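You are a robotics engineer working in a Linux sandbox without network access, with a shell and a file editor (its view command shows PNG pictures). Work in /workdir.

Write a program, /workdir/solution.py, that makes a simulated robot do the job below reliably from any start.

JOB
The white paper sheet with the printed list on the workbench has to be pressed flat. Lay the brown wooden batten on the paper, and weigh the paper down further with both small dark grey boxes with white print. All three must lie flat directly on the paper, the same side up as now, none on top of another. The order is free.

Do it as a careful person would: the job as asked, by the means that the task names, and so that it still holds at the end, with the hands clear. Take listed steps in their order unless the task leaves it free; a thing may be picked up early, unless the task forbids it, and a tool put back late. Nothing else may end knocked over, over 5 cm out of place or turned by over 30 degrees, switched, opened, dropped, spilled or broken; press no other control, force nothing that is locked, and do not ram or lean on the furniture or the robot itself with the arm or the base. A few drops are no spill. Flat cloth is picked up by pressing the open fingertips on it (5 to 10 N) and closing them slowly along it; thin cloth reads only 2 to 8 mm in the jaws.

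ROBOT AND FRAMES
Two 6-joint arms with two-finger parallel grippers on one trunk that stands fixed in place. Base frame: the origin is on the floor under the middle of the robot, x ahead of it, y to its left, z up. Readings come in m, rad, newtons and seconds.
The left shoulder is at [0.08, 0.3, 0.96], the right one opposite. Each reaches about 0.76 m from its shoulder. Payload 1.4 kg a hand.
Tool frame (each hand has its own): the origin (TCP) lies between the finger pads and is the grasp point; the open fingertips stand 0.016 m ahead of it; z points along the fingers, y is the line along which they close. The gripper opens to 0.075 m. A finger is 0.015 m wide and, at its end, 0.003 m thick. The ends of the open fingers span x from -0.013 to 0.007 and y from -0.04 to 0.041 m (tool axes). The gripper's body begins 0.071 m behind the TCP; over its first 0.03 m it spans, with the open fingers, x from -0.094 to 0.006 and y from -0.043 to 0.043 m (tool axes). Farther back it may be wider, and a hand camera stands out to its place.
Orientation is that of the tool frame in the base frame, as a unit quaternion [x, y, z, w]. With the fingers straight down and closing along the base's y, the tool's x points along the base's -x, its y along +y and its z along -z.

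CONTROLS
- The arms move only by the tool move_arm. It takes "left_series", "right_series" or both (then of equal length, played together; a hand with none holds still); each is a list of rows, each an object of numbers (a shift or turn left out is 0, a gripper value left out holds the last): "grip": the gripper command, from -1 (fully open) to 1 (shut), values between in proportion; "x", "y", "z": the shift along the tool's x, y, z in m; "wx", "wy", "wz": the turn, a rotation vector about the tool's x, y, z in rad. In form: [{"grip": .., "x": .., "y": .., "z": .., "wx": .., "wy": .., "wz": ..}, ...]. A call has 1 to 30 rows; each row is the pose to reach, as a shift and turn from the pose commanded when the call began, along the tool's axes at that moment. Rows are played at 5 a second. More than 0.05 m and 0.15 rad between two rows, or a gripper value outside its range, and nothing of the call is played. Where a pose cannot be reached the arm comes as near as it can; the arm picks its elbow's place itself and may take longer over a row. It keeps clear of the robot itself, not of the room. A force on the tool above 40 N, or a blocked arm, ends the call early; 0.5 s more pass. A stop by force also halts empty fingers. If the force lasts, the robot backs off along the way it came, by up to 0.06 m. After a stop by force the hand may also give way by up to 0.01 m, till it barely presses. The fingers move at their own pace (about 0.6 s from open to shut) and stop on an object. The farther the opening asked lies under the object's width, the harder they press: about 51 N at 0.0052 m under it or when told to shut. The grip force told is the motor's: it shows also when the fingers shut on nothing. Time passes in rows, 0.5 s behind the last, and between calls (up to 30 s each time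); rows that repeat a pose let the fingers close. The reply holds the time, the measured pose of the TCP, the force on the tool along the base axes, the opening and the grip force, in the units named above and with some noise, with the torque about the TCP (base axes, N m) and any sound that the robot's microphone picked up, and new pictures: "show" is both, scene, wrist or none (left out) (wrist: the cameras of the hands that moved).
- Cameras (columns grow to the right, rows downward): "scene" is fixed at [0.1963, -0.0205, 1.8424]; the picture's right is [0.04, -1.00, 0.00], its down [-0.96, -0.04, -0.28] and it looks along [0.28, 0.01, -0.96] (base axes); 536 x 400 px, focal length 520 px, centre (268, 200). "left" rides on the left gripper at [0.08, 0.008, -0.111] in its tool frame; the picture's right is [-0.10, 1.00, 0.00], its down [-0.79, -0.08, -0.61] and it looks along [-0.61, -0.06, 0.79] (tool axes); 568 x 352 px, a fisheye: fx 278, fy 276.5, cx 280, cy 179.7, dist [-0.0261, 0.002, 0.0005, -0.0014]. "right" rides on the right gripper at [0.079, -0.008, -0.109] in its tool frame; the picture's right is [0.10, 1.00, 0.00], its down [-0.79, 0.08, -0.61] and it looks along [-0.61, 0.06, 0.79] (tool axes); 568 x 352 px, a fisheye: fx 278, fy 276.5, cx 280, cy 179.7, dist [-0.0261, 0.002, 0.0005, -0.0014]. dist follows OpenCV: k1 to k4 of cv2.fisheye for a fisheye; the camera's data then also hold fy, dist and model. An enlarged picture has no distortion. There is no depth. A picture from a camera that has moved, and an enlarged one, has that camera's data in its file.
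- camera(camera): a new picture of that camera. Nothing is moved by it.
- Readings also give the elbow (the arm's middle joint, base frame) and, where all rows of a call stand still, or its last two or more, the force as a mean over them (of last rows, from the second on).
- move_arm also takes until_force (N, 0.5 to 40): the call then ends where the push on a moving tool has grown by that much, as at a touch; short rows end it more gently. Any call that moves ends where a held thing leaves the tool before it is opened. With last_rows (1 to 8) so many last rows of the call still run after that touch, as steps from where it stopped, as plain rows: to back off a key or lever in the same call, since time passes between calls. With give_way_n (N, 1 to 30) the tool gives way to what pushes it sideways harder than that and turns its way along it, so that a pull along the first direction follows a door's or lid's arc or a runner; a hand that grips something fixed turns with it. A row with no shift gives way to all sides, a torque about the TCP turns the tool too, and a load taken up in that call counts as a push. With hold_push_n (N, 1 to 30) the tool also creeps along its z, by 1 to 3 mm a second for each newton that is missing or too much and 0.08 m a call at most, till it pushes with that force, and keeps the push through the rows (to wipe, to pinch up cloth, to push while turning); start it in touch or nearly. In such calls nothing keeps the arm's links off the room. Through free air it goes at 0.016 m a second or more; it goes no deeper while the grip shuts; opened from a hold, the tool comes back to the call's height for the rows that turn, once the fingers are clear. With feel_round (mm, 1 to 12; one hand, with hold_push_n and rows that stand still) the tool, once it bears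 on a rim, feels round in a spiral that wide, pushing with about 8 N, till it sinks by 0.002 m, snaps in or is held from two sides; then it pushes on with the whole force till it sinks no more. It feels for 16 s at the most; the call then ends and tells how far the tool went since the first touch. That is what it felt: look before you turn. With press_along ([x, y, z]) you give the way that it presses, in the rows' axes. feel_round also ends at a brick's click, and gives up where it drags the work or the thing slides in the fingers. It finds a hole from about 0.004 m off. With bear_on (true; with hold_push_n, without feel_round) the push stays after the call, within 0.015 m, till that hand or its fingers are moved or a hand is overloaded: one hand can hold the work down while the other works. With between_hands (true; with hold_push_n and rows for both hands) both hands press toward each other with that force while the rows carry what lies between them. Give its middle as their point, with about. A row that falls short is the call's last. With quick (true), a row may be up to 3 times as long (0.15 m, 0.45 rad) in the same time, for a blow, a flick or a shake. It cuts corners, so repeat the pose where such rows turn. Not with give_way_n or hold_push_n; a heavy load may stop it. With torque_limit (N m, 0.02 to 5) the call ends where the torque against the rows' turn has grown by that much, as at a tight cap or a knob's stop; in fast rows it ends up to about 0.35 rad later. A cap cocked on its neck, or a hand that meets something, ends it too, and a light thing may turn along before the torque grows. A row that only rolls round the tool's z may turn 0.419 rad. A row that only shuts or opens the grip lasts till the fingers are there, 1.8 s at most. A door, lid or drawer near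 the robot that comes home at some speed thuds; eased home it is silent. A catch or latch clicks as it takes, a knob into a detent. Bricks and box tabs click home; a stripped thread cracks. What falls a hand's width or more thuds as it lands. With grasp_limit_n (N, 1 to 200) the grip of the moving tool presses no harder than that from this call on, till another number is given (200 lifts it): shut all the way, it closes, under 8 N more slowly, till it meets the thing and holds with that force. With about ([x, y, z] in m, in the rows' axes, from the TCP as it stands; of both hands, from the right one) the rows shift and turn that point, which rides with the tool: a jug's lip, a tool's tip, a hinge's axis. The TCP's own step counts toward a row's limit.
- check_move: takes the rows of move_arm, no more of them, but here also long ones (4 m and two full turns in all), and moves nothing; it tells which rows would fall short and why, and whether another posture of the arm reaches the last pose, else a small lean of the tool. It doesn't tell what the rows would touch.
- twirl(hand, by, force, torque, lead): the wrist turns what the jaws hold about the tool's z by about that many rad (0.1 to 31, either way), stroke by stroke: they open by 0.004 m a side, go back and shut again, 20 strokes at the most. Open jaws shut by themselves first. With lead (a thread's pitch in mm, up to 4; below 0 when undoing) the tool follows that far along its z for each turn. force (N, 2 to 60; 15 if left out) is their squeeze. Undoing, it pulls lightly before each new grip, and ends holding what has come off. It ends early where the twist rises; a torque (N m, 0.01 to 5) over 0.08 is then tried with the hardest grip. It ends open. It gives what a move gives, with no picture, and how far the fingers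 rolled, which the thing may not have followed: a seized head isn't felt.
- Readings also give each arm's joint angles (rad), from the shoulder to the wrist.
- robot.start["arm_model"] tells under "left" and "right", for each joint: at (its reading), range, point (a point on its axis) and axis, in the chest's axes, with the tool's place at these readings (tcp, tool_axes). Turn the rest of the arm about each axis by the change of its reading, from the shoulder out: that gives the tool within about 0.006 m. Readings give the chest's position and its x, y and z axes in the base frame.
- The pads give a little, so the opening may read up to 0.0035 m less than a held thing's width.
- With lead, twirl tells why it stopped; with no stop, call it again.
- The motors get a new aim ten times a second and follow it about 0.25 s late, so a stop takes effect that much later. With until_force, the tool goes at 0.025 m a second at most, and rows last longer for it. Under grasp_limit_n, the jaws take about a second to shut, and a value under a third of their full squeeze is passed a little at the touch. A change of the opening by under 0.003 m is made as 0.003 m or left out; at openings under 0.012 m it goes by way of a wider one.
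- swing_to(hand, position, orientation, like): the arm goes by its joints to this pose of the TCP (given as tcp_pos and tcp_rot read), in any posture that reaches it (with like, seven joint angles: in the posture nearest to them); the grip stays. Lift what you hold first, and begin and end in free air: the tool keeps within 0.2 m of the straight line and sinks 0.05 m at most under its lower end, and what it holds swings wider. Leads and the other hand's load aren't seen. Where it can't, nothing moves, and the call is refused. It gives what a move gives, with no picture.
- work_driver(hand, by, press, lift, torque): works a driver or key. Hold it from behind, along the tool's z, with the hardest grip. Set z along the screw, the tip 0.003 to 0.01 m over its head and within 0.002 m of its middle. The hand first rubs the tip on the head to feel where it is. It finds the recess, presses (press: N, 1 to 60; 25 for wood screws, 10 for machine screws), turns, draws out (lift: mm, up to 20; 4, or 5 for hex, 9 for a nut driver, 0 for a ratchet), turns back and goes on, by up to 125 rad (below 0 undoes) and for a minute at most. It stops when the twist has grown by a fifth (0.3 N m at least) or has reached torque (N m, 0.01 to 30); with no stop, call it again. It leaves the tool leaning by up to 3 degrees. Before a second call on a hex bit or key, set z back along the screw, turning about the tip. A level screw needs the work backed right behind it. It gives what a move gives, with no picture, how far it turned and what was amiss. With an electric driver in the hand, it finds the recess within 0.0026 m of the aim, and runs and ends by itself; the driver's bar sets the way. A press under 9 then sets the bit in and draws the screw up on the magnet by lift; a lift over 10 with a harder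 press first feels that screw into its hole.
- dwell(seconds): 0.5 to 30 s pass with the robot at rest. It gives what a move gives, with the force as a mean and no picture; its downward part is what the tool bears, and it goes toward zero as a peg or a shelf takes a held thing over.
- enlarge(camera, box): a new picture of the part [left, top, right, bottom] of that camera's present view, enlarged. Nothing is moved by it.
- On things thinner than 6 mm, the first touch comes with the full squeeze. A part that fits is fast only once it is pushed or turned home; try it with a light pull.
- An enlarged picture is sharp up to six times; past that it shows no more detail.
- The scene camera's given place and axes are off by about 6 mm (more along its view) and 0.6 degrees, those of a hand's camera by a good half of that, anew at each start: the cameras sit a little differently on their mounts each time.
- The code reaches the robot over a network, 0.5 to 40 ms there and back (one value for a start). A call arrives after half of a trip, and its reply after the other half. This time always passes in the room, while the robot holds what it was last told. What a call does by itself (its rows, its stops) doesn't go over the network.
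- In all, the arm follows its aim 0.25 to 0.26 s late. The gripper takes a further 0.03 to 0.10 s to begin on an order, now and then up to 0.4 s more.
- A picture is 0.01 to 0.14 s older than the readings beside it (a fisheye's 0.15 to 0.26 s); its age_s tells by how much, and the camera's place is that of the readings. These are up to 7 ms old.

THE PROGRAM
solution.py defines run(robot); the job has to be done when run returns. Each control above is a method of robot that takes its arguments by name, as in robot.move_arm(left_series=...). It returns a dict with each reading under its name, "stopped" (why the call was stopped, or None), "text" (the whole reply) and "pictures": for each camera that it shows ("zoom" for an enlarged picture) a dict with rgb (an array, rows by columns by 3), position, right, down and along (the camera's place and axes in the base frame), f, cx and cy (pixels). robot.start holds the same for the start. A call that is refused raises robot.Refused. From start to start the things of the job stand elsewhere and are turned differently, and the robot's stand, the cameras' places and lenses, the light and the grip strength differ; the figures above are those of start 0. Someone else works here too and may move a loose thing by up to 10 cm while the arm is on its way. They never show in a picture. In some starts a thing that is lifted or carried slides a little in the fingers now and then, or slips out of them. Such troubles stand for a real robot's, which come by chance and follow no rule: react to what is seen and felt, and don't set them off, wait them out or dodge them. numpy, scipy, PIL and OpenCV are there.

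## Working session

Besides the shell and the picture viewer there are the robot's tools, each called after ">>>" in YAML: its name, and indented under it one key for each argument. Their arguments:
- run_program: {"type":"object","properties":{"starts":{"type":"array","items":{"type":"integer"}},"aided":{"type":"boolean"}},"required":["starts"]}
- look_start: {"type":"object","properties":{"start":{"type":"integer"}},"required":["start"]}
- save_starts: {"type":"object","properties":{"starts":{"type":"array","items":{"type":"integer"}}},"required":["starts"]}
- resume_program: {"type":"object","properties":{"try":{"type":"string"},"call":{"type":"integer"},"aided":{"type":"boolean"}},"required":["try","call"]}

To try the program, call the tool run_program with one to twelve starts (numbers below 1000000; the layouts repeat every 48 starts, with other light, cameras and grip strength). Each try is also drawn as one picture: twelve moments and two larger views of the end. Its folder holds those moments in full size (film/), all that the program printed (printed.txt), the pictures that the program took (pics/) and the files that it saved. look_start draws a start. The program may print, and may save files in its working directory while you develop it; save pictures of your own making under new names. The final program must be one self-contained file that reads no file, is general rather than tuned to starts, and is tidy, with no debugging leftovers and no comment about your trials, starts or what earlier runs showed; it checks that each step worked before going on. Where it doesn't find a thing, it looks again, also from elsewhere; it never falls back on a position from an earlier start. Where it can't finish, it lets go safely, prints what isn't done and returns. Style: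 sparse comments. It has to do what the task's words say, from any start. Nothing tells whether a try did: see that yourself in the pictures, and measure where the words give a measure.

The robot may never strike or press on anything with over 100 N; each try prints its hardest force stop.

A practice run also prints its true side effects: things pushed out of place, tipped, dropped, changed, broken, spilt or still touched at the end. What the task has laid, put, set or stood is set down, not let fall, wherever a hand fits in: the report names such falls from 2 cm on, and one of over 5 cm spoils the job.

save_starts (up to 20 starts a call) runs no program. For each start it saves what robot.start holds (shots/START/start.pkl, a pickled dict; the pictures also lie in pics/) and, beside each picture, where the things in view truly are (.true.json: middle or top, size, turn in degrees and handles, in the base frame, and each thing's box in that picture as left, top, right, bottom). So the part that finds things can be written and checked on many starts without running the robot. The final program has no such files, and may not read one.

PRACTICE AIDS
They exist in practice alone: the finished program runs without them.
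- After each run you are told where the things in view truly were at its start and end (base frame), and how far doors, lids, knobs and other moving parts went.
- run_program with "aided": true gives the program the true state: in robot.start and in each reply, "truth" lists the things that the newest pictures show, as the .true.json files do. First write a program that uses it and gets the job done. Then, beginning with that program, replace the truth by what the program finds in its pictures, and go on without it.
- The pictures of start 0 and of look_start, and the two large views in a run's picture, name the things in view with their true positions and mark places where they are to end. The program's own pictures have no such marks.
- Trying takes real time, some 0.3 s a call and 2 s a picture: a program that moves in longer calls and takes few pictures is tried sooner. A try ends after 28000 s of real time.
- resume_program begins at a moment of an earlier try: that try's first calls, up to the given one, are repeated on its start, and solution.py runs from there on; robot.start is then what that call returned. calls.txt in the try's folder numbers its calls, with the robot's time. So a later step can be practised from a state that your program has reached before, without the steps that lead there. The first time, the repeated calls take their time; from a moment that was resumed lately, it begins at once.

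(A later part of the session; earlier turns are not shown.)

```bash
cd /workdir; cat src/e_job.py
```

```text
# ---------------------------------------------------------------- the job

WANTED = {"box": 2, "batten": 1, "paper": 1}
WEIGHT = {"box": 2.0, "batten": 1.3}
MOST_MOVES = 20


class Job:
    def __init__(self, robot):
        self.robot = robot
        self.arms = [Arm(robot, side) for side in ("left", "right")]
        self.bench, self.paper, self.things = None, None, []
        self.held = None
        self.setbacks = 0

    def planner(self):
        return Planner(self.arms, self.bench, self.paper, self.things, self.setbacks)

    def enlarged(self, view, things):
        pixels = view.project(np.vstack([corners_of(thing) for thing in things]))
        low = np.maximum(pixels.min(0) - 12, 0)
        high = np.minimum(pixels.max(0) + 12, view.usable.shape[::-1])
        return View(self.robot.enlarge(camera="scene", box=[int(edge) for edge in (*low, *high)])["pictures"]["zoom"])

    def lookout(self, arm, target):
        """Takes the hand to where its camera sees the bench around the target."""
        toward = target[:2] - arm.base[:2]
        heading, distance = np.arctan2(toward[1], toward[0]), np.linalg.norm(toward)
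        spot = arm.base[:2] + toward / distance * np.clip(distance - 0.07, 0.33, 0.45)
        arm.follow(pose_of((*spot, BENCH_Z + 0.12)) @ hand_axes(heading, 0.35), 0.03)
        return arm.view()

    def views(self):
        """Pictures of the bench, from ever more places."""
        for aside in (0.0, 0.12):
            if aside:
                for arm in self.arms:
                    arm.park(aside)
            view = View(self.robot.camera(camera="scene")["pictures"]["scene"])
            self.bench = Bench(view)
            yield view
        for arm, across in itertools.product(self.arms, (0.2, -0.1)):
            view = self.lookout(arm, np.array([0.6, arm.sign * across]))
            arm.park()
            yield view

    def survey(self):
        found = []

        def missing(kind):
            return WANTED[kind] - sum(thing.kind == kind for thing in found)

        def solids():
            return [thing for thing in found if thing.kind != "paper"]

        def confirm(view, guesses):
            if guesses and view.dist is None:
                view = self.enlarged(view, [guess for guess, _ in guesses])
            for guess, likeness in guesses:
                taken = any(distance_to(thing.kind, thing.pose, guess.pose[None, :3, 3]) < 0 for thing in solids())
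                if missing(guess.kind) and (guess.kind == "paper" or not taken):
                    thing, share = fit_lying(view, guess, solids())
                    log_line("   fit", guess.kind, round(float(likeness), 2), round(share, 2)) #D
                    if share + min(likeness, 0.5) > 0.75:
                        found.append(thing)
            log_survey(self, view, found) #D

        for view in self.views():
            guesses = [guess for kind, count in (("box", 3), ("batten", 1)) if missing(kind)
                       for guess in likely_places(view, self.bench, kind, count)]
            confirm(view, guesses + [(self.paper, 0.05)] * bool(self.paper and missing("paper")))
            if missing("paper"):
                confirm(view, likely_places(view, self.bench, "paper", 1, solids()))
            if not any(map(missing, WANTED)):
                break
        self.bench.map_clutter(found)
        self.paper = next((thing for thing in found if thing.kind == "paper"), None)
        self.things = [thing for kind in ("box", "batten") for thing in found if thing.kind == kind]

    def look(self, arm, wanted, view=None):
        """Corrects the hand's pose and the things' from the hand camera; wanted (an index, -1 the paper) must be there."""
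        everything = [*self.things, self.paper]
        lying_ones = [index for index in range(len(everything)) if not self.held or index != self.held[0]]
        good, fit, seen = arm.locate(view or arm.view(), [everything[index] for index in lying_ones],
                                     self.held[1:] if self.held else ())
        if wanted is not None:
            slot = lying_ones.index(wanted % len(everything))
            if fit.seen[slot] > 15 and (not good or fit.matched[slot] < 0.35 * fit.seen[slot] + 4):
                raise Retry(f"the {everything[wanted].kind} is not where it was")
        if good:
            for index, thing in zip(lying_ones, seen):
                everything[index] = thing
            *self.things, self.paper = everything

    def take_bearings(self, arm):
        arm.error_cov = ARM_ERROR.copy()
        self.look(arm, None, self.lookout(arm, self.paper.pose[:3, 3]))
        arm.park()

    def approach(self, arm, index, tool, opening):
        """Brings the hand just over a tool pose at a thing, looking whether the thing is there."""
        arm.follow(backed_off(self.things[index].pose @ tool, 0.07), 0.03, opening)
        self.look(arm, index)
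        for _ in range(3):
            arm.go(backed_off(self.things[index].pose @ tool, CLEAR_OF_TOP), 0.01)
            self.look(arm, index)
            over = arm.drawn_in(backed_off(self.things[index].pose @ tool, CLEAR_OF_TOP))
            if np.linalg.norm(step_between(over, arm.pose())[:2]) < 0.005:
                break

    def pick(self, arm, index, hold):
        self.approach(arm, index, hold, OPEN)
        kind, pose = self.things[index]
        if arm.slack(pose @ hold) < -0.002:
            raise Retry(f"the {kind} is out of reach")
        arm.go(pose @ hold, 0.006)
        arm.settle(pose @ hold)
        log_line("  at grasp", (inverse(pose @ hold) @ arm.pose())[:3, 3] * 1000, "z", (arm.pose() - pose @ hold)[2, 3] * 1000) #D
        in_hand = inverse(arm.pose()) @ pose
        in_hand[1, 3] = 0
        arm.set_grip(0, kind)
        if abs(arm.opening() - 2 * HALF[kind][1]) > 0.006:
            raise Retry(f"the fingers missed the {kind}")
        self.held = index, Thing(kind, in_hand)
        arm.go(shifted(arm.pose(), UP * LIFT), 0.006, push=WEIGHT[kind] * UP)

    def holding(self, arm):
        return bool(self.held) and arm.opening() > 2 * HALF[self.held[1].kind][1] - 0.008

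    def check_hold(self, arm, wanted=None):
        """Looks how the thing sits in the fingers now; returns the hold."""
        index, held = self.held
        view = arm.view()
        if not self.holding(arm):
            raise Retry(f"the {held.kind} slipped out")
        self.held = index, arm.find_in_hand(view, held) or held
        self.look(arm, wanted, view)
        return inverse(self.held[1].pose)

    def resting_tool(self, arm, target, planned):
        """The tool pose that has the held thing resting at the target, as level as the arm can hold it."""
        kind, pose = self.held[1]
        for share in (0, 0.33, 0.67, 1):
            tool = target @ inverse(pose)
            tool = nudged(tool, step_between(tool, target @ planned) * np.repeat((0, share), 3))
            corners = corners_of(Thing(kind, tool @ pose))
            tool = shifted(tool, np.r_[target[:2, 3] - corners[:, :2].mean(0), BENCH_Z + 0.001 - corners[:, 2].min()])
            if arm.slack(tool) > -0.002 and apply(tool, HAND_BODY)[:, 2].min() > BENCH_Z + 0.008:
                break
        return tool

    def set_down(self, arm, tool):
        arm.go(shifted(tool, -0.002 * UP), 0.004, touching=True)
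        arm.follow(shifted(tool, -0.002 * UP), push=np.zeros(3), touching=True)
        log_line("  down", step_between(tool, arm.pose())[:3] * 1000) #D
        arm.set_grip(release_opening(self.held[1].kind))
        self.held = None
        arm.go(backed_off(arm.pose(), CLEAR_OF_TOP + 0.006), 0.007, touching=True)

    def carry(self, move, beside=None):
        """Takes a thing to just over its target, which goes by the paper or by the thing beside it; returns the tool pose there."""
        def anchor():
            return self.paper.pose if beside is None else self.things[beside].pose

        arm, index, planned, target, final = move
        kind, target = self.things[index].kind, inverse(anchor()) @ target
        self.pick(arm, index, planned)
        hold = self.check_hold(arm)
        start, planner = arm.pose() @ inverse(hold), self.planner()
        for way in (hold, planned):
            path = planner.carry_path(arm, kind, way, start, anchor() @ target, planner.others(index))
            if path is not None:
                break
        else:
            raise Retry("there is no way to the place")
        log_line("  carry height", (path[:, 2, 3].max() - path[0, 2, 3] + LIFT) * 1000) #D
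        arm.follow(path, 0.015)
        for height in (0.012, 0.008, 0.008):
            self.check_hold(arm, -1 if final and beside is None else beside)
            tool = self.resting_tool(arm, anchor() @ target, planned)
            miss = step_between(tool, arm.pose())
            log_line("  over place", miss[:3] * 1000, np.degrees(miss[3:])) #D
            if np.linalg.norm(miss[:2]) < 0.004 and miss[2] < 0.016:
                break
            arm.go(shifted(tool, UP * height), 0.006)
        return tool

    def sweep(self, arm, start, index, tools):
        """Pushes from the start pose, a little farther than the soft joints lag, and returns the pose just clear again."""
        way = self.things[index].pose[:3, :3] @ (tools[1] - tools[0])[:3, 3]
        lag = 0.006 * way / np.linalg.norm(way)
        if min(arm.slack(start), arm.slack(shifted(start, way))) < -0.006:
            raise Retry(f"the {self.things[index].kind} is out of reach")
        arm.go(start, 0.006)
        arm.settle(start)
        log_line("  at start", step_between(start, arm.pose())[:3] * 1000) #D
        arm.follow(line(start, shifted(start, way + lag)), 0.004, touching=True)
        log_line("  at end", step_between(shifted(start, way), arm.pose())[:3] * 1000); DEV["pushed"] = start, arm.pose() #D
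        clear = shifted(start, way - 1.5 * lag)
        arm.follow(clear, 0.007, touching=True)
        return clear

    def make(self, move):
        arm = move.arm
        if isinstance(move, Carry):
            self.set_down(arm, self.carry(move))
        elif isinstance(move, Rake):
            start = shifted(self.carry(move.carry, move.index), 0.005 * UP)
            self.sweep(arm, start, move.index, move.tools)
            self.things[move.index] = Thing("box", move.after)
            arm.go(start, 0.012)
        else:
            self.approach(arm, move.index, move.tools[0], 0)
            clear = self.sweep(arm, self.things[move.index].pose @ move.tools[0], move.index, move.tools)
            arm.follow(line(clear, backed_off(clear, CLEAR_OF_TOP)), 0.007)

    def withdraw(self, arm):
        """Puts back whatever the hand still holds and takes the hand off the bench."""
        if self.held:
            arm.set_grip(0, self.held[1].kind)
        if self.holding(arm):
            index, held = self.held
            hold, origin, planner = inverse(held.pose), self.things[index].pose, self.planner()
            if np.linalg.norm((origin @ hold - arm.pose())[:2, 3]) > 0.02:
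                path = planner.carry_path(arm, held.kind, hold, arm.pose() @ held.pose, origin, planner.others(index))
                if path is None:
                    path = shifted(np.array([arm.pose(), *line(arm.pose(), origin @ hold, 10)]), 0.05 * UP)
                arm.follow(path, 0.015, push=WEIGHT[held.kind] * UP)
            self.set_down(arm, origin @ hold)
        self.held = None
        if 0.02 < arm.opening() and arm.reply[f"{arm.side}_grip_force"] > 1:
            arm.set_grip(min(OPEN, arm.opening() + 0.014))
        height = arm.pose()[2, 3] - BENCH_Z
        if height < 0.085:
            arm.go(backed_off(arm.pose(), 0.09 - height), 0.012, push=np.zeros(3))
        arm.park()

    def attempt(self, step, *arguments):
        try:
            step(*arguments)
        except (Retry, self.robot.Refused) as reason:
            print(f"Trying anew: {reason}")
            log_line("RETRY", reason) #D
            return False
        return True

    def undone(self):
        if not self.paper:
            return ["the paper was not found"]
        return [f"a {self.things[index].kind} does not lie on the paper" for index in due(self.things, self.paper)] + \
               [f"a {kind} was not found" for kind in ("box", "batten")
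                for _ in range(WANTED[kind] - sum(thing.kind == kind for thing in self.things))]

    def begin(self):
        for arm in self.arms:
            arm.send(line(arm.aim, shifted(arm.aim, 0.1 * UP)), OPEN)
            arm.park()
        self.survey()
        for arm in self.arms if self.paper else ():
            self.take_bearings(arm)

    def advance(self):
        """Makes one move and tells whether the bench shows it."""
        move = self.paper and due(self.things, self.paper) and self.planner().next_move()
        if not move:
            self.attempt(self.survey)
            return False
        log_plan(self, move) #D
        before = self.things[move.index]
        made = self.attempt(self.make, move)
        any(self.attempt(self.withdraw, move.arm) for _ in range(3))
        self.attempt(self.survey)
        log_result(self, move, before) #D
        if not made and self.setbacks and self.paper:
            self.attempt(self.take_bearings, move.arm)
        return made and not any(same_place(before, thing) for thing in self.things)

    def work(self):
        self.attempt(self.begin)
        for _ in range(MOST_MOVES):
            if not self.undone() or self.setbacks > 5:
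                break
            self.setbacks = 0 if self.advance() else self.setbacks + 1


def run(robot):
    robot = log_start(robot) #D
    job = Job(robot)
    job.work()
    undone = job.undone()
    print(f"Not done: {'; '.join(undone)}." if undone else "The batten and both boxes lie on the paper.")
```

```bash
cd /workdir; cat src/a_geom.py src/b_vision.py
```

```text
"""Weigh the paper down with the batten and both boxes.

The scene camera finds the things, the hand cameras correct the arms' readings,
and a small planner picks arm, grasp and place. What no level grasp reaches is
first drawn nearer with the fingertips or handed on by way of the bench.
"""
import itertools
from collections import namedtuple

import cv2
import numpy as np
from scipy.linalg import block_diag
from scipy.spatial.transform import Rotation

BENCH_Z = 0.88
HALF = {"paper": np.array([0.100, 0.080, 0.0005]),
        "batten": np.array([0.110, 0.019, 0.015]),
        "box": np.array([0.040, 0.029, 0.017])}
UP = np.array([0.0, 0.0, 1.0])


# ---------------------------------------------------------------- poses

def pose_of(position=(0, 0, 0), rotation=np.eye(3)):
    position, rotation = np.asarray(position, float), np.asarray(rotation)
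    pose = np.zeros(np.broadcast_shapes(position.shape[:-1], rotation.shape[:-2]) + (4, 4))
    pose[..., :3, :3], pose[..., :3, 3], pose[..., 3, 3] = rotation, position, 1
    return pose


def about(axis, angle):
    """Pose of a turn about the x, y or z axis (0, 1, 2)."""
    angle = np.asarray(angle, float)
    pose = pose_of(np.zeros(angle.shape + (3,)))
    i, j = (axis + 1) % 3, (axis + 2) % 3
    pose[..., i, i] = pose[..., j, j] = np.cos(angle)
    pose[..., j, i], pose[..., i, j] = np.sin(angle), -np.sin(angle)
    return pose


def apply(pose, points):
    return points @ np.swapaxes(pose[..., :3, :3], -1, -2) + pose[..., None, :3, 3]


def inverse(pose):
    return np.linalg.inv(pose)


def shifted(pose, shift):
    return pose_of(shift) @ pose


def nudged(pose, step):
    """The pose shifted by step[:3] and turned about its own origin by step[3:], in the outer axes."""
    return pose_of(pose[:3, 3] + step[:3], Rotation.from_rotvec(step[3:]).as_matrix() @ pose[:3, :3])


def step_between(start, end):
    turn = Rotation.from_matrix(end[:3, :3] @ start[:3, :3].T).as_rotvec()
    return np.r_[end[:3, 3] - start[:3, 3], turn]


def line(start, end, count=5):
    step = step_between(start, end)
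    return np.array([nudged(start, step * share) for share in np.linspace(0, 1, count + 1)[1:]])


def lying(kind, x, y, yaw):
    return pose_of(np.stack(np.broadcast_arrays(x, y, BENCH_Z + HALF[kind][2]), -1)) @ about(2, yaw)


def slid(pose, step):
    return nudged(pose, np.array([step[0], step[1], 0, 0, 0, step[2]]))


def yaw_of(pose):
    return np.arctan2(pose[..., 1, 0], pose[..., 0, 0])


def distance_to(kind, pose, points):
    """Signed distance of points from a thing's surface."""
    beyond = np.abs(apply(inverse(pose), points)) - HALF[kind]
    return np.linalg.norm(np.maximum(beyond, 0), axis=-1) + np.minimum(beyond.max(-1), 0)


Thing = namedtuple("Thing", "kind pose")


# ---------------------------------------------------------------- pictures

# Colour mixes that are higher on a thing than around it.
CONTRAST = {"paper": (0.33, 0.33, 0.33), "batten": (1.0, 0.0, -1.0),
            "box": (-0.33, -0.33, -0.33), "fingers": (-0.33, -0.33, -0.33)}
# The open finger's outline as the hand camera sees it: along the inner edge to the tip, then back outside.
FINGER_OUTLINE = np.array([[-0.0303, 0.0386, -0.0123], [-0.0140, 0.0392, 0.0148], [0.0000, 0.0372, 0.0152],
                           [0.0068, 0.0388, 0.0160], [0.0065, 0.0408, 0.0079], [0.0071, 0.0446, -0.0143],
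                           [0.0071, 0.0531, -0.0341]])
PRINT_HALF = np.array([0.030, 0.017])
CELL = 0.0025
MAP_ORIGIN = np.array([0.15, -0.60])
MAP_SHAPE = (380, 480)


class View:
    def __init__(self, picture, pose=None):
        self.rgb = picture["rgb"].astype(np.float32)
        self.focal = np.array([picture["f"], picture.get("fy", picture["f"])])
        self.centre = np.array([picture["cx"], picture["cy"]]) - 0.5
        self.dist = picture.get("dist")
        axes = np.column_stack([picture["right"], picture["down"], picture["along"]])
        self.pose = pose_of(picture["position"], Rotation.from_matrix(axes).as_matrix()) if pose is None else pose
        self.usable = np.zeros(self.rgb.shape[:2], np.uint8)
        self.usable[3:-3, 3:-3] = 1
        if self.dist is not None:
            rows, columns = np.indices(self.usable.shape)
            self.usable[np.hypot(columns - self.centre[0], rows - self.centre[1]) > self.focal[0]] = 0

    def pixels(self, points):
        """Where points given in the camera's frame show."""
        if self.dist is None:
            return points[..., :2] / points[..., 2:] * self.focal + self.centre
        radius = np.hypot(points[..., 0], points[..., 1]) + 1e-12
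        angle = np.minimum(np.arctan2(radius, points[..., 2]), 1.4)
        bent = angle * np.polyval([*self.dist[::-1], 1], angle ** 2)
        return points[..., :2] * (bent / radius)[..., None] * self.focal + self.centre

    def project(self, points):
        return self.pixels(apply(inverse(self.pose), points))

    def ignore(self, points, border=6):
        """Leaves out the hull of these points (camera frame)."""
        hull = cv2.convexHull(np.rint(self.pixels(points)).astype(np.int32))
        cv2.fillConvexPoly(self.usable, hull, 0)
        cv2.polylines(self.usable, [hull], True, 0, 2 * border)

    def from_above(self, height):
        """The picture laid on the bench's map at this height over the bench, and where it has content."""
        cells = np.moveaxis(np.indices(MAP_SHAPE), 0, -1) * CELL + MAP_ORIGIN
        pixels = self.project(np.dstack([cells, np.full(MAP_SHAPE, BENCH_Z + height)]))
        return sample(self.rgb, pixels), sample(self.usable, pixels) > 0


def sample(image, pixels):
    return cv2.remap(image, pixels.astype(np.float32), None, cv2.INTER_LINEAR)


def blurred(image, sigma):
    return cv2.GaussianBlur(image, (0, 0), sigma)


def outline(kind, eye):
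    """Points on a shape's silhouette seen from eye, with tangents that have the shape on their right."""
    if kind == "fingers":
        corners = [FINGER_OUTLINE[::-1], FINGER_OUTLINE * (1, -1, 1)]
        edges = [edge for line in corners for edge in zip(line, line[1:])]
        spacing, trim = 0.001, 0.0005
    else:
        half, edges = HALF[kind], []
        for along in range(2 if kind == "paper" else 3):
            i, j = (along + 1) % 3, (along + 2) % 3
            for si, sj in itertools.product((-1, 1), repeat=2):
                if (si * eye[i] > half[i]) != (sj * eye[j] > half[j]):
                    middle = si * half[i] * np.eye(3)[i] + sj * half[j] * np.eye(3)[j]
                    reach = half[along] * np.eye(3)[along]
                    reach *= np.sign(np.cross(middle - eye, reach) @ middle) or 1
                    edges.append((middle - reach, middle + reach))
        spacing, trim = 0.003, 0.003
    points, tangents = [np.zeros((0, 3))], [np.zeros((0, 3))]
    for start, end in edges:
        length = np.linalg.norm(end - start)
        places = np.linspace(trim, length - trim, int(length / spacing))
        points.append(start + np.outer(places / length, end - start))
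        tangents.append(np.tile((end - start) * spacing / length, (len(places), 1)))
    return np.vstack(points), np.vstack(tangents)


def hidden_by(kind, pose, points):
    """Which points a thing hides; all in the camera's frame."""
    eye = inverse(pose)[:3, 3]
    rays = points @ pose[:3, :3] + 1e-12
    first, second = (-HALF[kind] - 0.002 - eye) / rays, (HALF[kind] + 0.002 - eye) / rays
    enter, leave = np.minimum(first, second).max(1), np.maximum(first, second).min(1)
    return (enter < leave) & (enter < 1) & (leave > 0)


Fit = namedtuple("Fit", "x cov matched seen")


class EdgeFit:
    """Lays shapes on a picture's edges.

    poses(x) gives the shapes, and after them the things that only hide them, in the camera's frame; x ~ N(0, cov).
    """

    def __init__(self, view, kinds, poses, cov, hiding=()):
        self.view, self.kinds, self.poses, self.cov, self.hiding = view, kinds, poses, cov, hiding
        self.prior = np.linalg.inv(cov)
        self.rgb = blurred(view.rgb, 0.7)

    def edge_points(self, x):
        poses, found = self.poses(x), []
        for index, (kind, pose) in enumerate(zip(self.kinds, poses)):
            points, tangents = outline(kind, inverse(pose)[:3, 3])
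            shown = np.ones(len(points), bool)
            for other, other_kind in enumerate([*self.kinds, *self.hiding]):
                if other != index and other_kind in ("box", "batten"):
                    shown &= ~hidden_by(other_kind, poses[other], apply(pose, points))
            found.append((points[shown], tangents[shown], np.full(shown.sum(), index)))
        points, tangents, self.owner = map(np.concatenate, zip(*found))

        def pixels(poses, points):
            return self.view.pixels(apply(poses[self.owner], points[:, None])[:, 0])

        self.at = pixels(poses, points)
        along = pixels(poses, points + tangents) - self.at
        length = np.linalg.norm(along, axis=1) + 1e-9
        self.outward = along[:, ::-1] * (-1, 1) / length[:, None]
        self.weight = np.minimum(length / 3, 1)
        self.mix = np.array([CONTRAST[kind] for kind in self.kinds])[self.owner]
        self.motion = np.stack([(pixels(self.poses(x + dx), points) - self.at) / 1e-5
                                for dx in np.eye(len(x)) * 1e-5], -1)

    def contrast(self, rgb, at, reach):
        inner, outer = sample(rgb, at - self.outward * reach), sample(rgb, at + self.outward * reach)
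        step = ((inner - outer) * self.mix).sum(-1) / ((inner + outer).mean(-1) / 2 + 10)
        return step * sample(self.view.usable, at)

    def search(self, x, blur, spread):
        self.edge_points(x)
        steps = np.random.default_rng(0).multivariate_normal(0 * x, self.cov * spread ** 2, 3000)
        steps[0] = 0
        at = self.at + np.einsum("pik,nk->npi", self.motion, steps)
        score = np.tanh(self.contrast(blurred(self.rgb, 0.6 * blur), at, blur) / 0.4) @ self.weight
        tried = x + steps
        return tried[np.argmax(score - 0.5 * ((tried @ self.prior) * tried).sum(1))]

    def refine(self, x, radius):
        self.edge_points(x)
        offsets = np.arange(-radius, radius + 0.1, 0.5)
        steps = self.contrast(self.rgb, self.at + offsets[:, None, None] * self.outward, 1.0)
        peak = (steps * np.exp(-0.5 * (offsets[:, None] / radius) ** 2)).argmax(0)
        inner = peak.clip(1, len(offsets) - 2)
        before, top, after = (steps[inner + k, np.arange(len(peak))] for k in (-1, 0, 1))
        miss = offsets[inner] + 0.25 * np.clip((before - after) / (before - 2 * top + after - 1e-9), -2, 2)
        seen = self.weight * sample(self.view.usable, self.at[None])[0]
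        good = seen * ((peak == inner) & (top > 0.08))
        slope = np.einsum("pi,pik->pk", self.outward, self.motion)
        dx = 0 * x
        for _ in range(6):
            weight = good / (1 + ((miss - slope @ dx) / max(0.8, radius / 3)) ** 2) ** 2 / 4
            information = slope.T @ (slope * weight[:, None]) + self.prior
            dx = np.linalg.solve(information, slope.T @ (weight * miss) - self.prior @ x)
        matched = good * (np.abs(miss - slope @ dx) < 1.5)
        return Fit(x + dx, np.linalg.inv(information),
                   *(np.bincount(self.owner, part, len(self.kinds)) for part in (matched, seen)))

    def run(self, blurs=(3,)):
        expected = found = np.zeros(len(self.cov))
        for level, blur in enumerate(blurs):
            found = self.search(found, blur, 0.4 ** level)
        fits = []
        for x, radii in ((expected, (4, 3, 3, 3)), (found, (8, 6, 4, 3, 3))):
            for radius in radii:
                fit = self.refine(x, radius)
                x = fit.x
            fits.append(fit)
        return max(fits, key=lambda fit: fit.matched.sum() - 0.5 * fit.seen.sum() - fit.x @ self.prior @ fit.x)


def spread(*sigmas):
    return np.diag(np.square(np.concatenate([np.atleast_1d(sigma) for sigma in sigmas])))


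def cells_of(points):
    return ((points[..., :2] - MAP_ORIGIN) / CELL)[..., ::-1]


def fill_hull(mask, cells, value=1):
    cv2.fillConvexPoly(mask, cv2.convexHull(np.rint(cells).astype(np.int32)), value)


def disc(radius):
    return cv2.getStructuringElement(cv2.MORPH_ELLIPSE, (2 * radius + 1,) * 2)


def corners_of(thing):
    return apply(thing.pose, HALF[thing.kind] * np.array(list(itertools.product((-1, 1), repeat=3))))


def covered_by(view, things):
    """The part of the bench's map that the things hide from the camera."""
    eye, covered = view.pose[:3, 3], np.zeros(MAP_SHAPE, np.uint8)
    for corners in map(corners_of, things):
        fill_hull(covered, cells_of(eye + (corners - eye) * (BENCH_Z - eye[2]) / (corners[:, 2:] - eye[2])))
    return cv2.dilate(covered, disc(2))


class Bench:
    """The bench top in a scene picture: its extent, its colour and what else stands on it."""
    CLUTTER_HEIGHT = 0.05

    def __init__(self, view):
        self.view = view
        rgb, shown = view.from_above(0)
        log = blurred(np.log(rgb + 10), 2)
        green, warm = log @ (-0.5, 1, -0.5), log @ (1, 0, -1)
        low, high = np.percentile(green[shown], (15, 90))
        level = np.uint8(np.clip((green - low) / (high - low), 0, 1) * 255)
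        bare = shown & (level > cv2.threshold(level[shown], 0, 1, cv2.THRESH_OTSU)[0])
        bare &= (np.abs(warm - np.median(warm[bare])) < 0.15) & (green < high + 0.1)
        self.bare = cv2.morphologyEx(np.uint8(bare), cv2.MORPH_OPEN, disc(3))
        _, labels, stats, _ = cv2.connectedComponentsWithStats(self.bare)
        self.top = np.zeros(MAP_SHAPE, np.uint8)
        fill_hull(self.top, cv2.findNonZero(np.uint8(labels == 1 + stats[1:, cv2.CC_STAT_AREA].argmax())))

    def map_clutter(self, things):
        eye, clutter = self.view.pose[:3, 3], np.zeros(MAP_SHAPE, np.uint8)
        unknown = self.top & (1 - self.bare) & (1 - covered_by(self.view, things))
        for thing in things:
            middle = thing.pose[:3, 3]
            core = middle + (corners_of(thing) - middle) * (0.9 if thing.kind == "paper" else 0.2)
            fill_hull(self.top, np.vstack([cv2.findNonZero(self.top)[:, 0], cells_of(core)]))
        unknown = cv2.morphologyEx(unknown, cv2.MORPH_OPEN, disc(3))
        for contour in cv2.findContours(unknown, cv2.RETR_EXTERNAL, cv2.CHAIN_APPROX_SIMPLE)[0]:
            if cv2.contourArea(contour) * CELL ** 2 > 0.002:
                cv2.drawContours(clutter, [contour], 0, 1, -1)
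        shrink = 1 - self.CLUTTER_HEIGHT / (eye[2] - BENCH_Z)
        raised = cv2.warpAffine(clutter, cv2.getRotationMatrix2D(tuple(cells_of(eye)), 0, shrink), MAP_SHAPE[::-1])
        self.to_clutter = cv2.distanceTransform(1 - (clutter & raised), cv2.DIST_L2, 5) * CELL
        self.to_edge = cv2.distanceTransform(self.top, cv2.DIST_L2, 5) * CELL

    @staticmethod
    def look_up(distances, points):
        cells = np.rint(cells_of(points)).astype(int)
        return distances[cells[..., 1].clip(0, MAP_SHAPE[0] - 1), cells[..., 0].clip(0, MAP_SHAPE[1] - 1)]

    def inside(self, points):
        return self.look_up(self.to_edge, points)

    def clear_of_clutter(self, points):
        above = points[..., 2] - BENCH_Z - self.CLUTTER_HEIGHT
        return np.hypot(self.look_up(self.to_clutter, points), np.maximum(above, 0))


def zone_mean(image, yaw, half, inner, outer):
    """Mean of the image over the band from inner to outer (m) around a turned rectangle's rim."""
    span = int((np.hypot(*half) + 0.03) / CELL)
    offsets = np.moveaxis(np.mgrid[-span:span + 1, -span:span + 1], 0, -1) * CELL
    beyond = (np.abs(offsets @ about(2, yaw)[:2, :2]) - half).max(-1)
    zone = np.clip(np.minimum(beyond - inner, outer - beyond) / CELL + 0.5, 0, 1)
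    return cv2.filter2D(image, -1, zone / zone.sum())


def likely_places(view, bench, kind, count, solids=()):
    """Where the picture, seen from above, looks most like this kind of thing, and how much."""
    rgb, shown = view.from_above(2 * HALF[kind][2])
    log, bare = np.log(rgb + 10), shown & (bench.bare > 0)
    if not bare.any():
        return []
    log -= np.median(log[bare], axis=0)
    light = log.mean(2)
    if kind == "paper":
        like = np.clip(light / 0.4, 0, 1) - np.clip(log[..., 0] - log[..., 2] - 0.3, 0, 1)
    else:
        like = np.clip(np.minimum(log[..., 0] - log[..., 1], log[..., 1] - log[..., 2]) / 0.25, 0, 1)
    like = np.where(covered_by(view, solids) > 0, 0.6, like * shown)

    def score(yaw):
        if kind != "box":
            return zone_mean(like, yaw, HALF[kind][:2], -0.02, 0) - zone_mean(like, yaw, HALF[kind][:2], 0.003, 0.015)
        border, square = (zone_mean(light ** power, yaw, HALF[kind][:2], -0.007, -0.002) for power in (1, 2))
        printed = np.minimum(zone_mean(light, yaw, PRINT_HALF, -0.008, 0), zone_mean(light, yaw, PRINT_HALF, -0.02, -0.008))
        odd = np.sqrt(np.abs(square - border ** 2)) + np.abs(border - np.clip(border, -0.8, 0))
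        return (np.minimum(printed - border, 0.5) - 1.5 * odd) * 2

    yaws = np.radians(np.arange(0, 180, 6))
    scores = np.array([score(yaw) for yaw in yaws])
    best = scores.max(0) * cv2.dilate(bench.top, disc(30)) * shown
    places = []
    for _ in range(count):
        i, j = np.unravel_index(best.argmax(), best.shape)
        if best[i, j] < 0.2:
            break
        pose = lying(kind, *(MAP_ORIGIN + CELL * np.array([i, j])), yaws[scores[:, i, j].argmax()])
        places.append((Thing(kind, pose), best[i, j]))
        cv2.circle(best, (int(j), int(i)), 18, 0, -1)
    return places


def fit_lying(view, thing, others=()):
    """Fits one thing on the bench; gives it back with the share of its outline that was found."""
    to_camera = inverse(view.pose)

    def poses(x):
        seen = to_camera @ np.array([slid(thing.pose, x), *(other.pose for other in others)])
        seen[:, :3, 3] *= 1 + x[3]
        return seen

    leeway = spread(0.002, 0.002, 0.04, 0.012) if thing.kind == "box" else spread(0.004, 0.004, 0.04, 0.012)
    fit = EdgeFit(view, [thing.kind], poses, leeway, [other.kind for other in others]).run((3,))
    return Thing(thing.kind, slid(thing.pose, fit.x)), fit.matched[0] / (fit.seen[0] + 5)
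```

```bash
cd /workdir; cat src/c_arm.py src/z_dev.py; cat my/t_plan.py my/two.sh my/brief.sh my/ed.py my/build.py
```

```text
# ---------------------------------------------------------------- arms

UPPER_ARM, FOREARM, WRIST, ELBOW_OFFSET = 0.264, 0.2523, 0.074, 0.2402
WRIST_TO_TCP = np.array([0.0435, 0.0, 0.1666])
JOINT_LOW = np.array([-2.583, -1.5359, 0.035, -1.5359, 0.035, -2.0595])
JOINT_HIGH = np.array([3.019, 2.0595, 3.054, 1.5359, 3.1067, 2.0595])
JOINT_FRICTION = np.radians([0.17, 0.75, 0.25, 0.3, 0.3, 0.3])
JOINT_STIFFNESS = np.array([80.0, 80.0, 80.0, 12.0, 10.0, 10.0])
OPEN = 0.075
SQUEEZE = {"box": 28, "batten": 45}
# How far the true hand may be from the read one: joint zeros, the arm's base, and a rest that changes with posture.
ARM_ERROR = spread([0.025] * 6, 0.010, 0.010, 0.004, 0.003, 0.003, 0.01, [0.002] * 3, [0.012] * 3)


class Retry(Exception):
    """A step didn't go as planned; the bench has to be looked at anew."""


def hand_axes(heading, tilt, roll=0.0):
    """Fingers down, swung by tilt toward the heading."""
    return about(2, heading) @ about(1, np.pi - np.asarray(tilt)) @ about(2, roll)


def finger_points(opening):
    """Points on both fingers (first axis), in the tool frame; the first four of each are at its tip."""
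    points = []
    for z, back, thickness in ((0.016, -0.010, 0.003), (0.0, -0.021, 0.005), (-0.02, -0.036, 0.009),
                               (-0.036, -0.055, 0.016), (-0.055, -0.094, 0.028)):
        points += [(x, opening / 2 + y, z) for x in (0.006, back) for y in (0, thickness)]
        points += [((0.006 + back) / 2, opening / 2 + thickness, z)] * (z < 0)
    return np.array([points, np.multiply(points, (1, -1, 1))])


RAIL = np.array(list(itertools.product((0.006, -0.04, -0.094), (-0.046, 0, 0.046), (-0.073,))))
HAND_BODY = np.vstack([RAIL, list(itertools.product((0.078, 0.1), (-0.019, 0.019), (-0.111, -0.133))),
                       list(itertools.product((-0.01, -0.08), (-0.035, 0.035), (-0.13, -0.18, -0.24))),
                       [(0.045, 0, -0.11)]])


class Arm:
    def __init__(self, robot, side):
        self.robot, self.side, self.sign = robot, side, 1 if side == "left" else -1
        self.base = np.array([0.06, 0.3 * self.sign, 0.96])
        self.reply = robot.start
        self.aim, self.aim_known = self.read_pose(), False
        self.trim, self.moving, self.push = np.zeros(6), np.zeros(6), np.zeros(3)
        self.error, self.error_cov = np.zeros(len(ARM_ERROR)), ARM_ERROR.copy()
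        self.last_seen = self.read_pose()
        self.finger_pictures = [robot.start["pictures"][side]]
        self.mount = self.given_mount = inverse(self.aim) @ View(self.finger_pictures[0]).pose

    def forward(self, q):
        q = np.moveaxis(q, -1, 0)
        pose = pose_of(self.base) @ about(2, -self.sign * q[0]) @ pose_of((0.02, 0, 0))
        for angle, length in ((q[1], UPPER_ARM), (q[2] - ELBOW_OFFSET, FOREARM), (q[3] + ELBOW_OFFSET, WRIST)):
            pose = pose @ about(1, angle) @ pose_of((0, 0, length))
        return pose @ about(0, self.sign * (np.pi / 2 - q[4])) @ about(2, -self.sign * q[5]) @ pose_of(WRIST_TO_TCP)

    def backward(self, pose):
        """Joint angles for a pose, and how far the arm is from full stretch."""
        x, z = pose[..., :3, 0], pose[..., :3, 2]
        wrist = pose[..., :3, 3] - pose[..., :3, :3] @ WRIST_TO_TCP - self.base
        yaw = np.arctan2(wrist[..., 1], wrist[..., 0])
        cos, sin = np.cos(yaw), np.sin(yaw)
        swing = np.arcsin(np.clip(z[..., 1] * cos - z[..., 0] * sin, -1, 1))
        pitch = np.arctan2(z[..., 0] * cos + z[..., 1] * sin, z[..., 2]) % (2 * np.pi)
        out = np.hypot(wrist[..., 0], wrist[..., 1]) - 0.02 - WRIST * np.sin(pitch)
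        up = wrist[..., 2] - WRIST * np.cos(pitch)
        span = np.hypot(out, up)
        bend = np.arccos(np.clip((span ** 2 - UPPER_ARM ** 2 - FOREARM ** 2) / (2 * UPPER_ARM * FOREARM), -1, 1))
        shoulder = np.arctan2(out, up) - np.arctan2(FOREARM * np.sin(bend), UPPER_ARM + FOREARM * np.cos(bend))
        unrolled = np.stack([cos * np.cos(pitch), sin * np.cos(pitch), -np.sin(pitch)], -1)
        roll = np.arctan2((x * np.cross(z, unrolled)).sum(-1), (x * unrolled).sum(-1))
        elbow = bend + ELBOW_OFFSET
        return np.stack([-self.sign * yaw, shoulder, elbow, pitch - shoulder - elbow,
                         np.pi / 2 + self.sign * swing, -self.sign * roll], -1), UPPER_ARM + FOREARM - span

    def read_pose(self):
        return pose_of(self.reply[f"{self.side}_tcp_pos"],
                       Rotation.from_quat(self.reply[f"{self.side}_tcp_rot"]).as_matrix())

    def joints(self):
        return self.backward(self.read_pose())[0]

    def opening(self):
        return self.reply[f"{self.side}_grip_width"]

    def pose_with(self, error, q):
        return nudged(np.eye(4), error[6:12]) @ self.forward(q + error[:6]) @ nudged(np.eye(4), error[12:18])

    def pose(self):
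        """Where the hand truly is, as far as its camera has told."""
        return self.pose_with(self.error, self.joints())

    def solve(self, poses):
        base, tool = (inverse(nudged(np.eye(4), self.error[k:k + 6])) for k in (6, 12))
        q, stretch = self.backward(base @ poses @ tool)
        return q - self.error[:6], stretch

    def slack(self, poses):
        """How far within reach the poses are (m); negative where they are not."""
        q, stretch = self.solve(poses)
        limits = np.minimum(q - JOINT_LOW, JOINT_HIGH - q).min(-1)
        return np.minimum(stretch - 0.005, np.where(stretch > 0, (limits - 0.05) * 0.2, 1))

    def drawn_in(self, poses):
        """The poses, moved toward the shoulder as far as it takes to reach them."""
        for _ in range(3):
            inward = (self.base - poses[..., :3, 3] + poses[..., :3, :3] @ WRIST_TO_TCP) * (1, 1, 0)
            lacking = np.maximum(0.0052 - self.solve(poses)[1], 0)
            poses = shifted(poses, inward * (lacking / np.linalg.norm(inward, axis=-1))[..., None])
        return poses

    def yield_to(self, q, force):
        """How far the soft joints give when the fingertips push with this force."""
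        tips = self.forward(q[:, None] + np.vstack([np.zeros(6), 1e-5 * np.eye(6)])) @ (0, 0, 0.016, 1)
        return np.einsum("njk,nk->nj", (tips[:, 1:, :3] - tips[:, :1, :3]) / 1e-5, force) / JOINT_STIFFNESS

    def send(self, poses, grip=None, **options):
        aims = [self.aim]
        for pose in poses:
            step = step_between(aims[-1], pose)
            aims.extend(line(aims[-1], pose, 1 + int(max(np.linalg.norm(step[:3]) / 0.045, np.linalg.norm(step[3:]) / 0.14))))
        for first in range(1, len(aims), 30):
            rows = []
            for step in inverse(self.aim) @ aims[first:first + 30]:
                rows.append(dict(zip(("x", "y", "z", "wx", "wy", "wz"), step_between(np.eye(4), step).tolist())))
                if grip is not None:
                    rows[-1]["grip"] = float(np.clip(1 - 2 * grip / OPEN, -1, 1))
            self.reply = self.robot.move_arm(**{f"{self.side}_series": rows}, **options)
            self.aim = aims[first:first + 30][-1]
            if self.reply["stopped"] or "out of reach" in self.reply["text"]:
                log_line(self.reply["text"]) #D
                self.aim, self.aim_known, self.trim, self.push = self.read_pose(), False, np.zeros(6), np.zeros(3)
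                raise Retry(self.reply["stopped"] or "a pose was out of reach")

    def follow(self, poses, pace=0.025, grip=None, push=None, touching=False):
        """Goes through the poses, pace (m) a row, leading each joint by its friction and by the push (N), which stays."""
        poses = self.drawn_in(np.reshape(poses, (-1, 4, 4)))
        corners = np.vstack([self.joints(), self.solve(poses)[0].clip(JOINT_LOW + 0.03, JOINT_HIGH - 0.03)])
        moves = np.linalg.norm(np.diff(self.forward(corners)[:, :3, 3], axis=0), axis=1)
        times = np.cumsum(np.r_[0, np.maximum(moves / pace, np.abs(np.diff(corners, axis=0)).sum(1) / 0.12) + 1e-6])
        change = np.zeros(3) if push is None else push - self.push
        ramp = 1 + int(np.linalg.norm(change))
        ticks = np.linspace(0, times[-1], max(int(times[-1]) + 1, ramp) + 1)
        q = np.column_stack([np.interp(ticks, times, column) for column in corners.T])
        lead, start = [], q[0]
        for row in q[1:]:
            began = np.abs(row - start) > 0.001
            self.moving, start = np.where(began, np.sign(row - start), self.moving), np.where(began, row, start)
            lead.append(self.moving * JOINT_FRICTION + self.trim)
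        pushes = self.push + np.outer(np.minimum(np.arange(1, len(q)) / ramp, 1), change)
        aims, self.push = q[1:] + lead + self.yield_to(q[1:], pushes), pushes[-1]
        aims[:, 2] = np.maximum(aims[:, 2], ELBOW_OFFSET + 0.22)
        self.send(self.forward(np.vstack([aims, aims[-1]])), grip)
        if not touching:
            gain = np.clip(q[-1, 2] - ELBOW_OFFSET, 0.4, 1) / 2
            self.trim = np.clip(self.trim + gain * (q[-1] - self.joints()), -0.03, 0.03)
        log_move(self, poses[-1], q[-1]) #D

    def go(self, pose, pace, **options):
        self.follow(line(self.pose(), pose), pace, **options)

    def settle(self, pose):
        for _ in range(4):
            miss = (inverse(self.drawn_in(pose)) @ self.pose())[:3, 3]
            if np.linalg.norm(miss / (0.004, 0.002, 0.004)) > 1:
                self.follow(pose, 0.006)

    def set_grip(self, opening, kind="box"):
        self.send(np.array([self.aim] * 5), opening, grasp_limit_n=SQUEEZE[kind])

    def park(self, aside=0.0):
        pose = pose_of((0.30 - aside / 2, self.sign * (0.33 + aside), 1.0)) @ hand_axes(0, 0.3)
        self.follow(pose, 0.03, OPEN, np.zeros(3))
        if not self.aim_known:
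            self.reply = self.robot.swing_to(hand=self.side, position=pose[:3, 3].tolist(),
                                             orientation=Rotation.from_matrix(pose[:3, :3]).as_quat().tolist())
            self.aim, self.aim_known, self.trim = pose, True, np.zeros(6)

    def view(self):
        self.send(self.aim[None], show="wrist")
        picture = self.reply["pictures"][self.side]
        if self.opening() > OPEN - 0.001 and len(self.finger_pictures) < 4:
            self.finger_pictures.append(picture)
            self.find_mount()
        view = View(picture, self.pose() @ self.mount)
        for part in (*finger_points(self.opening()), RAIL * (1, 1.3, 0.86)):
            view.ignore(apply(inverse(self.mount), part))
        view.usable[300:, 100:470] = 0
        return view

    def find_mount(self):
        """Finds how the camera sits from the fingers, which stay sharp when its pictures are averaged."""
        mean = np.exp(np.mean([np.log(picture["rgb"] + 10.0) for picture in self.finger_pictures], axis=0)) - 10
        fit = EdgeFit(View(dict(self.finger_pictures[0], rgb=mean)), ["fingers"],
                      lambda x: inverse(nudged(self.given_mount, x))[None],
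                      spread([0.003] * 3, [0.003] * 3)).run((4, 2))
        log_line("   mount", self.side, fit.x * 1000, fit.matched / fit.seen) #D
        if fit.matched[0] > 0.6 * fit.seen[0]:
            self.mount = nudged(self.given_mount, fit.x)

    def locate(self, view, things, held=()):
        """Fits the hand's error and the lying things to a picture, and returns the fit and the things."""
        q, count = self.joints(), len(self.error)
        travel = step_between(self.last_seen, self.read_pose()) * np.repeat((1, 0.2), 3)
        keep = np.r_[np.ones(12), np.full(6, 0.9 * np.exp(-np.linalg.norm(travel) / 0.15))]
        error, cov = self.error * keep, self.error_cov * np.outer(keep, keep) + ARM_ERROR * (1.01 - keep ** 2)

        def moved(x):
            return [Thing(thing.kind, slid(thing.pose, step)) for thing, step in zip(things, x[count:].reshape(-1, 3))]

        def poses(x):
            to_camera = inverse(self.pose_with(error + x[:count], q) @ self.mount)
            return np.array([to_camera @ thing.pose for thing in moved(x)] +
                            [inverse(self.mount) @ thing.pose for thing in held])

        leeway = [spread(0.002, 0.002, 0.001 / HALF[thing.kind][0]) for thing in things]
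        fit = EdgeFit(view, [thing.kind for thing in things], poses, block_diag(cov, *leeway),
                      [thing.kind for thing in held]).run((7, 4, 2))
        good = fit.matched.sum() > 0.45 * fit.seen.sum() + 8
        if good:
            self.error, self.error_cov, self.last_seen = error + fit.x[:count], fit.cov[:count, :count], self.read_pose()
        log_fit(self, view, things, held, poses(fit.x), fit, good) #D
        return good, fit, moved(fit.x)

    def find_in_hand(self, view, held):
        """The held thing (its pose in the tool frame) as the picture shows it, or None."""
        fit = EdgeFit(view, [held.kind], lambda x: (inverse(self.mount) @ nudged(held.pose, x))[None],
                      spread(0.005, 0.001, 0.005, 0.015, 0.08, 0.015)).run((7, 4, 2))
        log_line("   in hand", fit.x[:3] * 1000, np.degrees(fit.x[3:]), fit.matched, fit.seen) #D
        return Thing(held.kind, nudged(held.pose, fit.x)) if fit.matched[0] > 0.4 * fit.seen[0] + 5 else None


import pickle as _pickle, time as _time
np.set_printoptions(suppress=True, linewidth=220, precision=2)
DEV = {"n": 0, "log": [], "truth": None, "t": 0, "fits": []}


def log_line(*a):
    print(*a, file=open("dbg.txt", "a"))


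class Spy:
    def __init__(self, robot):
        self._r = robot
        self.start, self.Refused = robot.start, robot.Refused

    def __getattr__(self, name):
        def call(**k):
            r = getattr(self._r, name)(**k)
            DEV["t"] = r.get("time_s", DEV["t"]); DEV["calls"] = DEV.get("calls", 0) + 1
            if r.get("pictures"):
                DEV["log"].append((name, {a: b for a, b in r.items()}))
                DEV["truth"] = r.get("truth")
            return r
        return call


def log_start(robot):
    return Spy(robot)


_run = run


def run(robot):
    try:
        _run(robot)
    finally:
        _pickle.dump((DEV["log"], DEV["fits"]), open("log.pkl", "wb"))


def log_move(arm, pose, q):
    e = step_between(pose, arm.pose())
    log_line("     mv", DEV["calls"], DEV["t"], e[:3] * 1000, "dq", np.degrees(arm.joints() - q), "trim", np.degrees(arm.trim),
             "F", arm.reply[arm.side + "_contact_force"], arm.opening())


def _truth():
    return [(t["name"][-3:], t["centre"], t.get("yaw"), t.get("tilt")) for t in DEV["truth"] or [] if t["name"][-3:] in ("box", "ten", "ist")]


def _save(im, tag):
    DEV["n"] += 1
    cv2.putText(im, f"{DEV['n']} {tag} t={DEV['t']}", (4, 14), 0, .45, (0, 255, 255), 1)
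    cv2.imwrite(f"v{DEV['n']:03d}.jpg", im)


def _draw(im, view, kind, pose, col):
    points = outline(kind, inverse(pose)[:3, 3])[0]
    for p in view.pixels(apply(pose, points)):
        if 0 <= p[0] < im.shape[1] and 0 <= p[1] < im.shape[0] and view.usable[int(p[1]), int(p[0])]:
            cv2.circle(im, tuple(np.int32(np.rint(p * 16))), 10, col, -1, 16, 4)


def log_fit(arm, view, things, held, poses, fit, good):
    im = np.uint8(view.rgb[..., ::-1]).copy()
    for thing, pose in zip([*things, *held], poses):
        _draw(im, view, thing.kind, pose, (0, 255, 0) if good else (0, 0, 255))
    _save(im, arm.side)
    DEV["fits"].append(dict(n=DEV["n"], log=len(DEV["log"]) - 1, side=arm.side, mount=arm.mount, before=view.pose, after=arm.pose(), opening=arm.opening(),
                            things=[tuple(t) for t in things], held=[tuple(t) for t in held], poses=poses))
    e = step_between(arm.read_pose(), arm.pose()); d = step_between(view.pose @ inverse(arm.mount), arm.pose())
    log_line(f"   look v{DEV['n']}", good, "err", e[:3] * 1000, np.degrees(e[3:]), "change", d[:3] * 1000, np.degrees(d[3:]), np.rint(fit.matched), np.rint(fit.seen))
    if DEV["truth"]: log_line("       truth", _truth())


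def log_survey(job, view, found):
    im = np.uint8(view.rgb[..., ::-1]).copy()
    for thing in found:
        _draw(im, view, thing.kind, inverse(view.pose) @ thing.pose, (0, 255, 0))
    _save(im, "survey")
    log_line(f" survey v{DEV['n']}", [(t.kind, (t.pose[:2, 3] * 1000).round().tolist(), round(float(np.degrees(yaw_of(t.pose))), 1)) for t in found])
    if DEV["truth"]: log_line("       truth", _truth())


def log_push(end, tip, edge, way, last, cost):
    DEV.setdefault("push", []).append((end, tip, edge, way, last))


def _xy(pose):
    return f"({pose[0, 3] * 1000:.0f},{pose[1, 3] * 1000:.0f},{np.degrees(yaw_of(pose)) % 180:.0f})"


def log_plan(job, move):
    thing = job.things[move.index]
    if not isinstance(move, Carry):
        way = np.exp(1j * np.angle((move.tools[1] - move.tools[0])[:2, 3] @ (1, 1j)))
        DEV["chosen"] = end, tip, edge, way, last = [p for p in DEV["push"] if abs(p[3] - way) < 1e-6][-1]
        tool, tag = move.tools[0], f"{type(move).__name__.upper()} tip {tip.mean() * 1000:.0f} way {np.degrees(np.angle(way)):.0f} len {last * 15}"
    else:
        end, tool, tag = move.target, move.hold, ("CARRY" if move.final else "RELAY") + f" off {np.linalg.norm(move.hold[:2, 3]) * 1000:.0f}"
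    DEV["end"] = end
    DEV["head"] = f"{tag} {thing.kind} {move.arm.side} tilt {np.degrees(np.arccos(-tool[2, 2])):.0f} slack {move.arm.slack(thing.pose @ tool) * 1000:.0f} {_xy(thing.pose)} -> {_xy(end)}"
    log_line("plan", DEV["head"], "call", DEV["calls"]); DEV["call0"] = DEV["calls"]


def log_result(job, move, before):
    near = [t for t in job.things if t.kind == before.kind]
    got = min(near, key=lambda t: np.linalg.norm((t.pose - DEV["end"])[:2, 3]), default=None)
    log_line("PLAN", DEV["call0"], DEV["head"], "got", got and _xy(got.pose))
    if got and not isinstance(move, Carry):
        DEV["fits"].append(dict(push=DEV["chosen"], kind=before.kind, before=before.pose, after=got.pose, tools=move.tools, real=DEV.pop("pushed", None), rake=isinstance(move, Rake)))
import lib
from lib import *
def draw(B,paper,things,im=None,col=(255,255,255)):
    if im is None:
        im=np.dstack([B.top*60]*3).astype(np.uint8); im[B.to_clutter==0]=(120,0,120)
        cv2.polylines(im,[cv2.convexHull(np.int32(cells_of(corners_of(paper))))],True,(200,200,200))
    for t in things: cv2.polylines(im,[cv2.convexHull(np.int32(cells_of(corners_of(t))))],True,col)
    return im
def sim(s,seed=0,noise=0.):
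    rng=np.random.default_rng(seed); r=Fake(s); T=truth(s); B=true_bench(s,T); arms=[Arm(r,'left'),Arm(r,'right')]
    paper=[t for t in T if t.kind=='paper'][0]; things=[t for t in T if t.kind=='box']+[t for t in T if t.kind=='batten']
    if noise:
        for a in arms: a.error[6:8]=rng.normal(size=2)*noise
    out=[]; im=draw(B,paper,things,col=(0,0,255)); t0=time.time(); sb=0
    for k in range(int(os.environ.get("K",14))):
        if all(on_paper(t,paper) for t in things): break
        P=Planner(arms,B,paper,things,sb); P.random=rng; m=P.next_move()
        if m is None:
            out.append('NONE'); sb+=1
            if sb>4: break
            continue
        sb=0
        th=things[m.index]
        if isinstance(m,Carry):
            path=P.carry_path(m.arm,th.kind,m.hold,th.pose,m.target,P.others(m.index)); hgt=(path@inverse(m.hold))[:,2,3].max()-th.pose[2,3]
            new=m.target; out.append(f"{'C' if m.final else 'RELAY'}{m.index}{m.arm.side[0]}{np.degrees(np.arccos(-m.hold[2,2])):.0f}"+('^' if hgt>.03 else '')); col=(0,255,0) if m.final else (255,255,0)
        else:
            key=[k for k,v in LAST.items() if abs(v[3]-np.exp(1j*np.angle((m.tools[1]-m.tools[0])[:2,3]@(1,1j))))<1e-6][-1]
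            end,tip,edge,way,last=LAST[key]; n=rng.normal(size=2)*.002
            st=pushed(HALF[th.kind],np.array([tip+n@(1,1j)]),np.array([edge]),np.array([way]),rng.uniform(.0,.2))[0,last]
            new=th.pose@planar(st); tl=th.pose@m.tools; out.append(f"{type(m).__name__[:2]}{m.index}{m.arm.side[0]}{np.degrees(np.arccos(-tl[0,2,2])):.0f}"); col=(0,255,255)
            cv2.polylines(im,[np.int32(cells_of(apply(tl,np.array([[0,0,.016]]))[:,0]))],False,(255,128,0),2)
            cv2.polylines(im,[np.int32(cells_of(apply(tl[0],np.array([[0,0,.016],[0,0,-.03]]))))],False,(255,0,255),1)
            if isinstance(m,Rake): draw(B,paper,[Thing('batten',m.carry.target)],im,(255,100,100))
        things[m.index]=Thing(th.kind,new); draw(B,paper,[things[m.index]],im,col)
    else: out.append('LOOP')
    print(s,' '.join(out),f'{time.time()-t0:.0f}s',flush=True)
    im=np.ascontiguousarray(im[50:320,90:410][::-1,::-1]); cv2.putText(im,str(s),(5,20),0,.7,(0,255,255),1); return im
if __name__=='__main__':
    lib.VERB=os.environ.get('V')
    ims=[sim(int(s),noise=float(os.environ.get('N',0))) for s in sys.argv[2:]]
    while len(ims)%5: ims.append(ims[0]*0)
    cv2.imwrite(sys.argv[1],np.vstack([np.hstack(ims[i:i+5]) for i in range(0,len(ims),5)]))
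#!/bin/bash
# usage: two.sh "a b" "c d"
(OMP_NUM_THREADS=1 python3 t_plan.py p0.png $1 > p0.txt &  OMP_NUM_THREADS=1 python3 t_plan.py p1.png $2 > p1.txt; wait); cut -c1-170 p0.txt p1.txt
python3 - <<'F'
import cv2,numpy as np
a=np.vstack([cv2.imread(f)[:270,:640] for f in('p0.png','p1.png')]); cv2.imwrite('t.png',cv2.resize(a,None,fx=2,fy=2,interpolation=cv2.INTER_NEAREST))
F
#!/bin/bash
for d in "$@"; do echo "== $d"; grep "PLAN\|RETRY\|False\|stopped\|Stopped" $d/dbg.txt | cut -c1-${W:-150}; done
def sub(f,a,b,n=1):
    s=open(f).read(); assert s.count(a)>=1,(f,a); open(f,'w').write(s.replace(a,b) if n==0 else s.replace(a,b,n))
def cut(f,a,b,new):
    s=open(f).read(); i=s.index(a); j=s.index(b,i) if b else len(s); open(f,'w').write(s[:i]+new+s[j:])
G,V,A,P,J,Z=('/workdir/src/'+f for f in('a_geom.py','b_vision.py','c_arm.py','d_plan.py','e_job.py','z_dev.py'))
import sys,re
s=''.join(open('/workdir/src/'+f).read() for f in('a_geom.py','b_vision.py','c_arm.py','d_plan.py','e_job.py'))
if 'final' in sys.argv: s=''.join(l for l in s.splitlines(True) if not l.rstrip().endswith('#D'))
else: s+=open('/workdir/src/z_dev.py').read()
open('/workdir/solution.py','w').write(s); compile(s,'s','exec'); print(len(s.splitlines()),'lines')
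```

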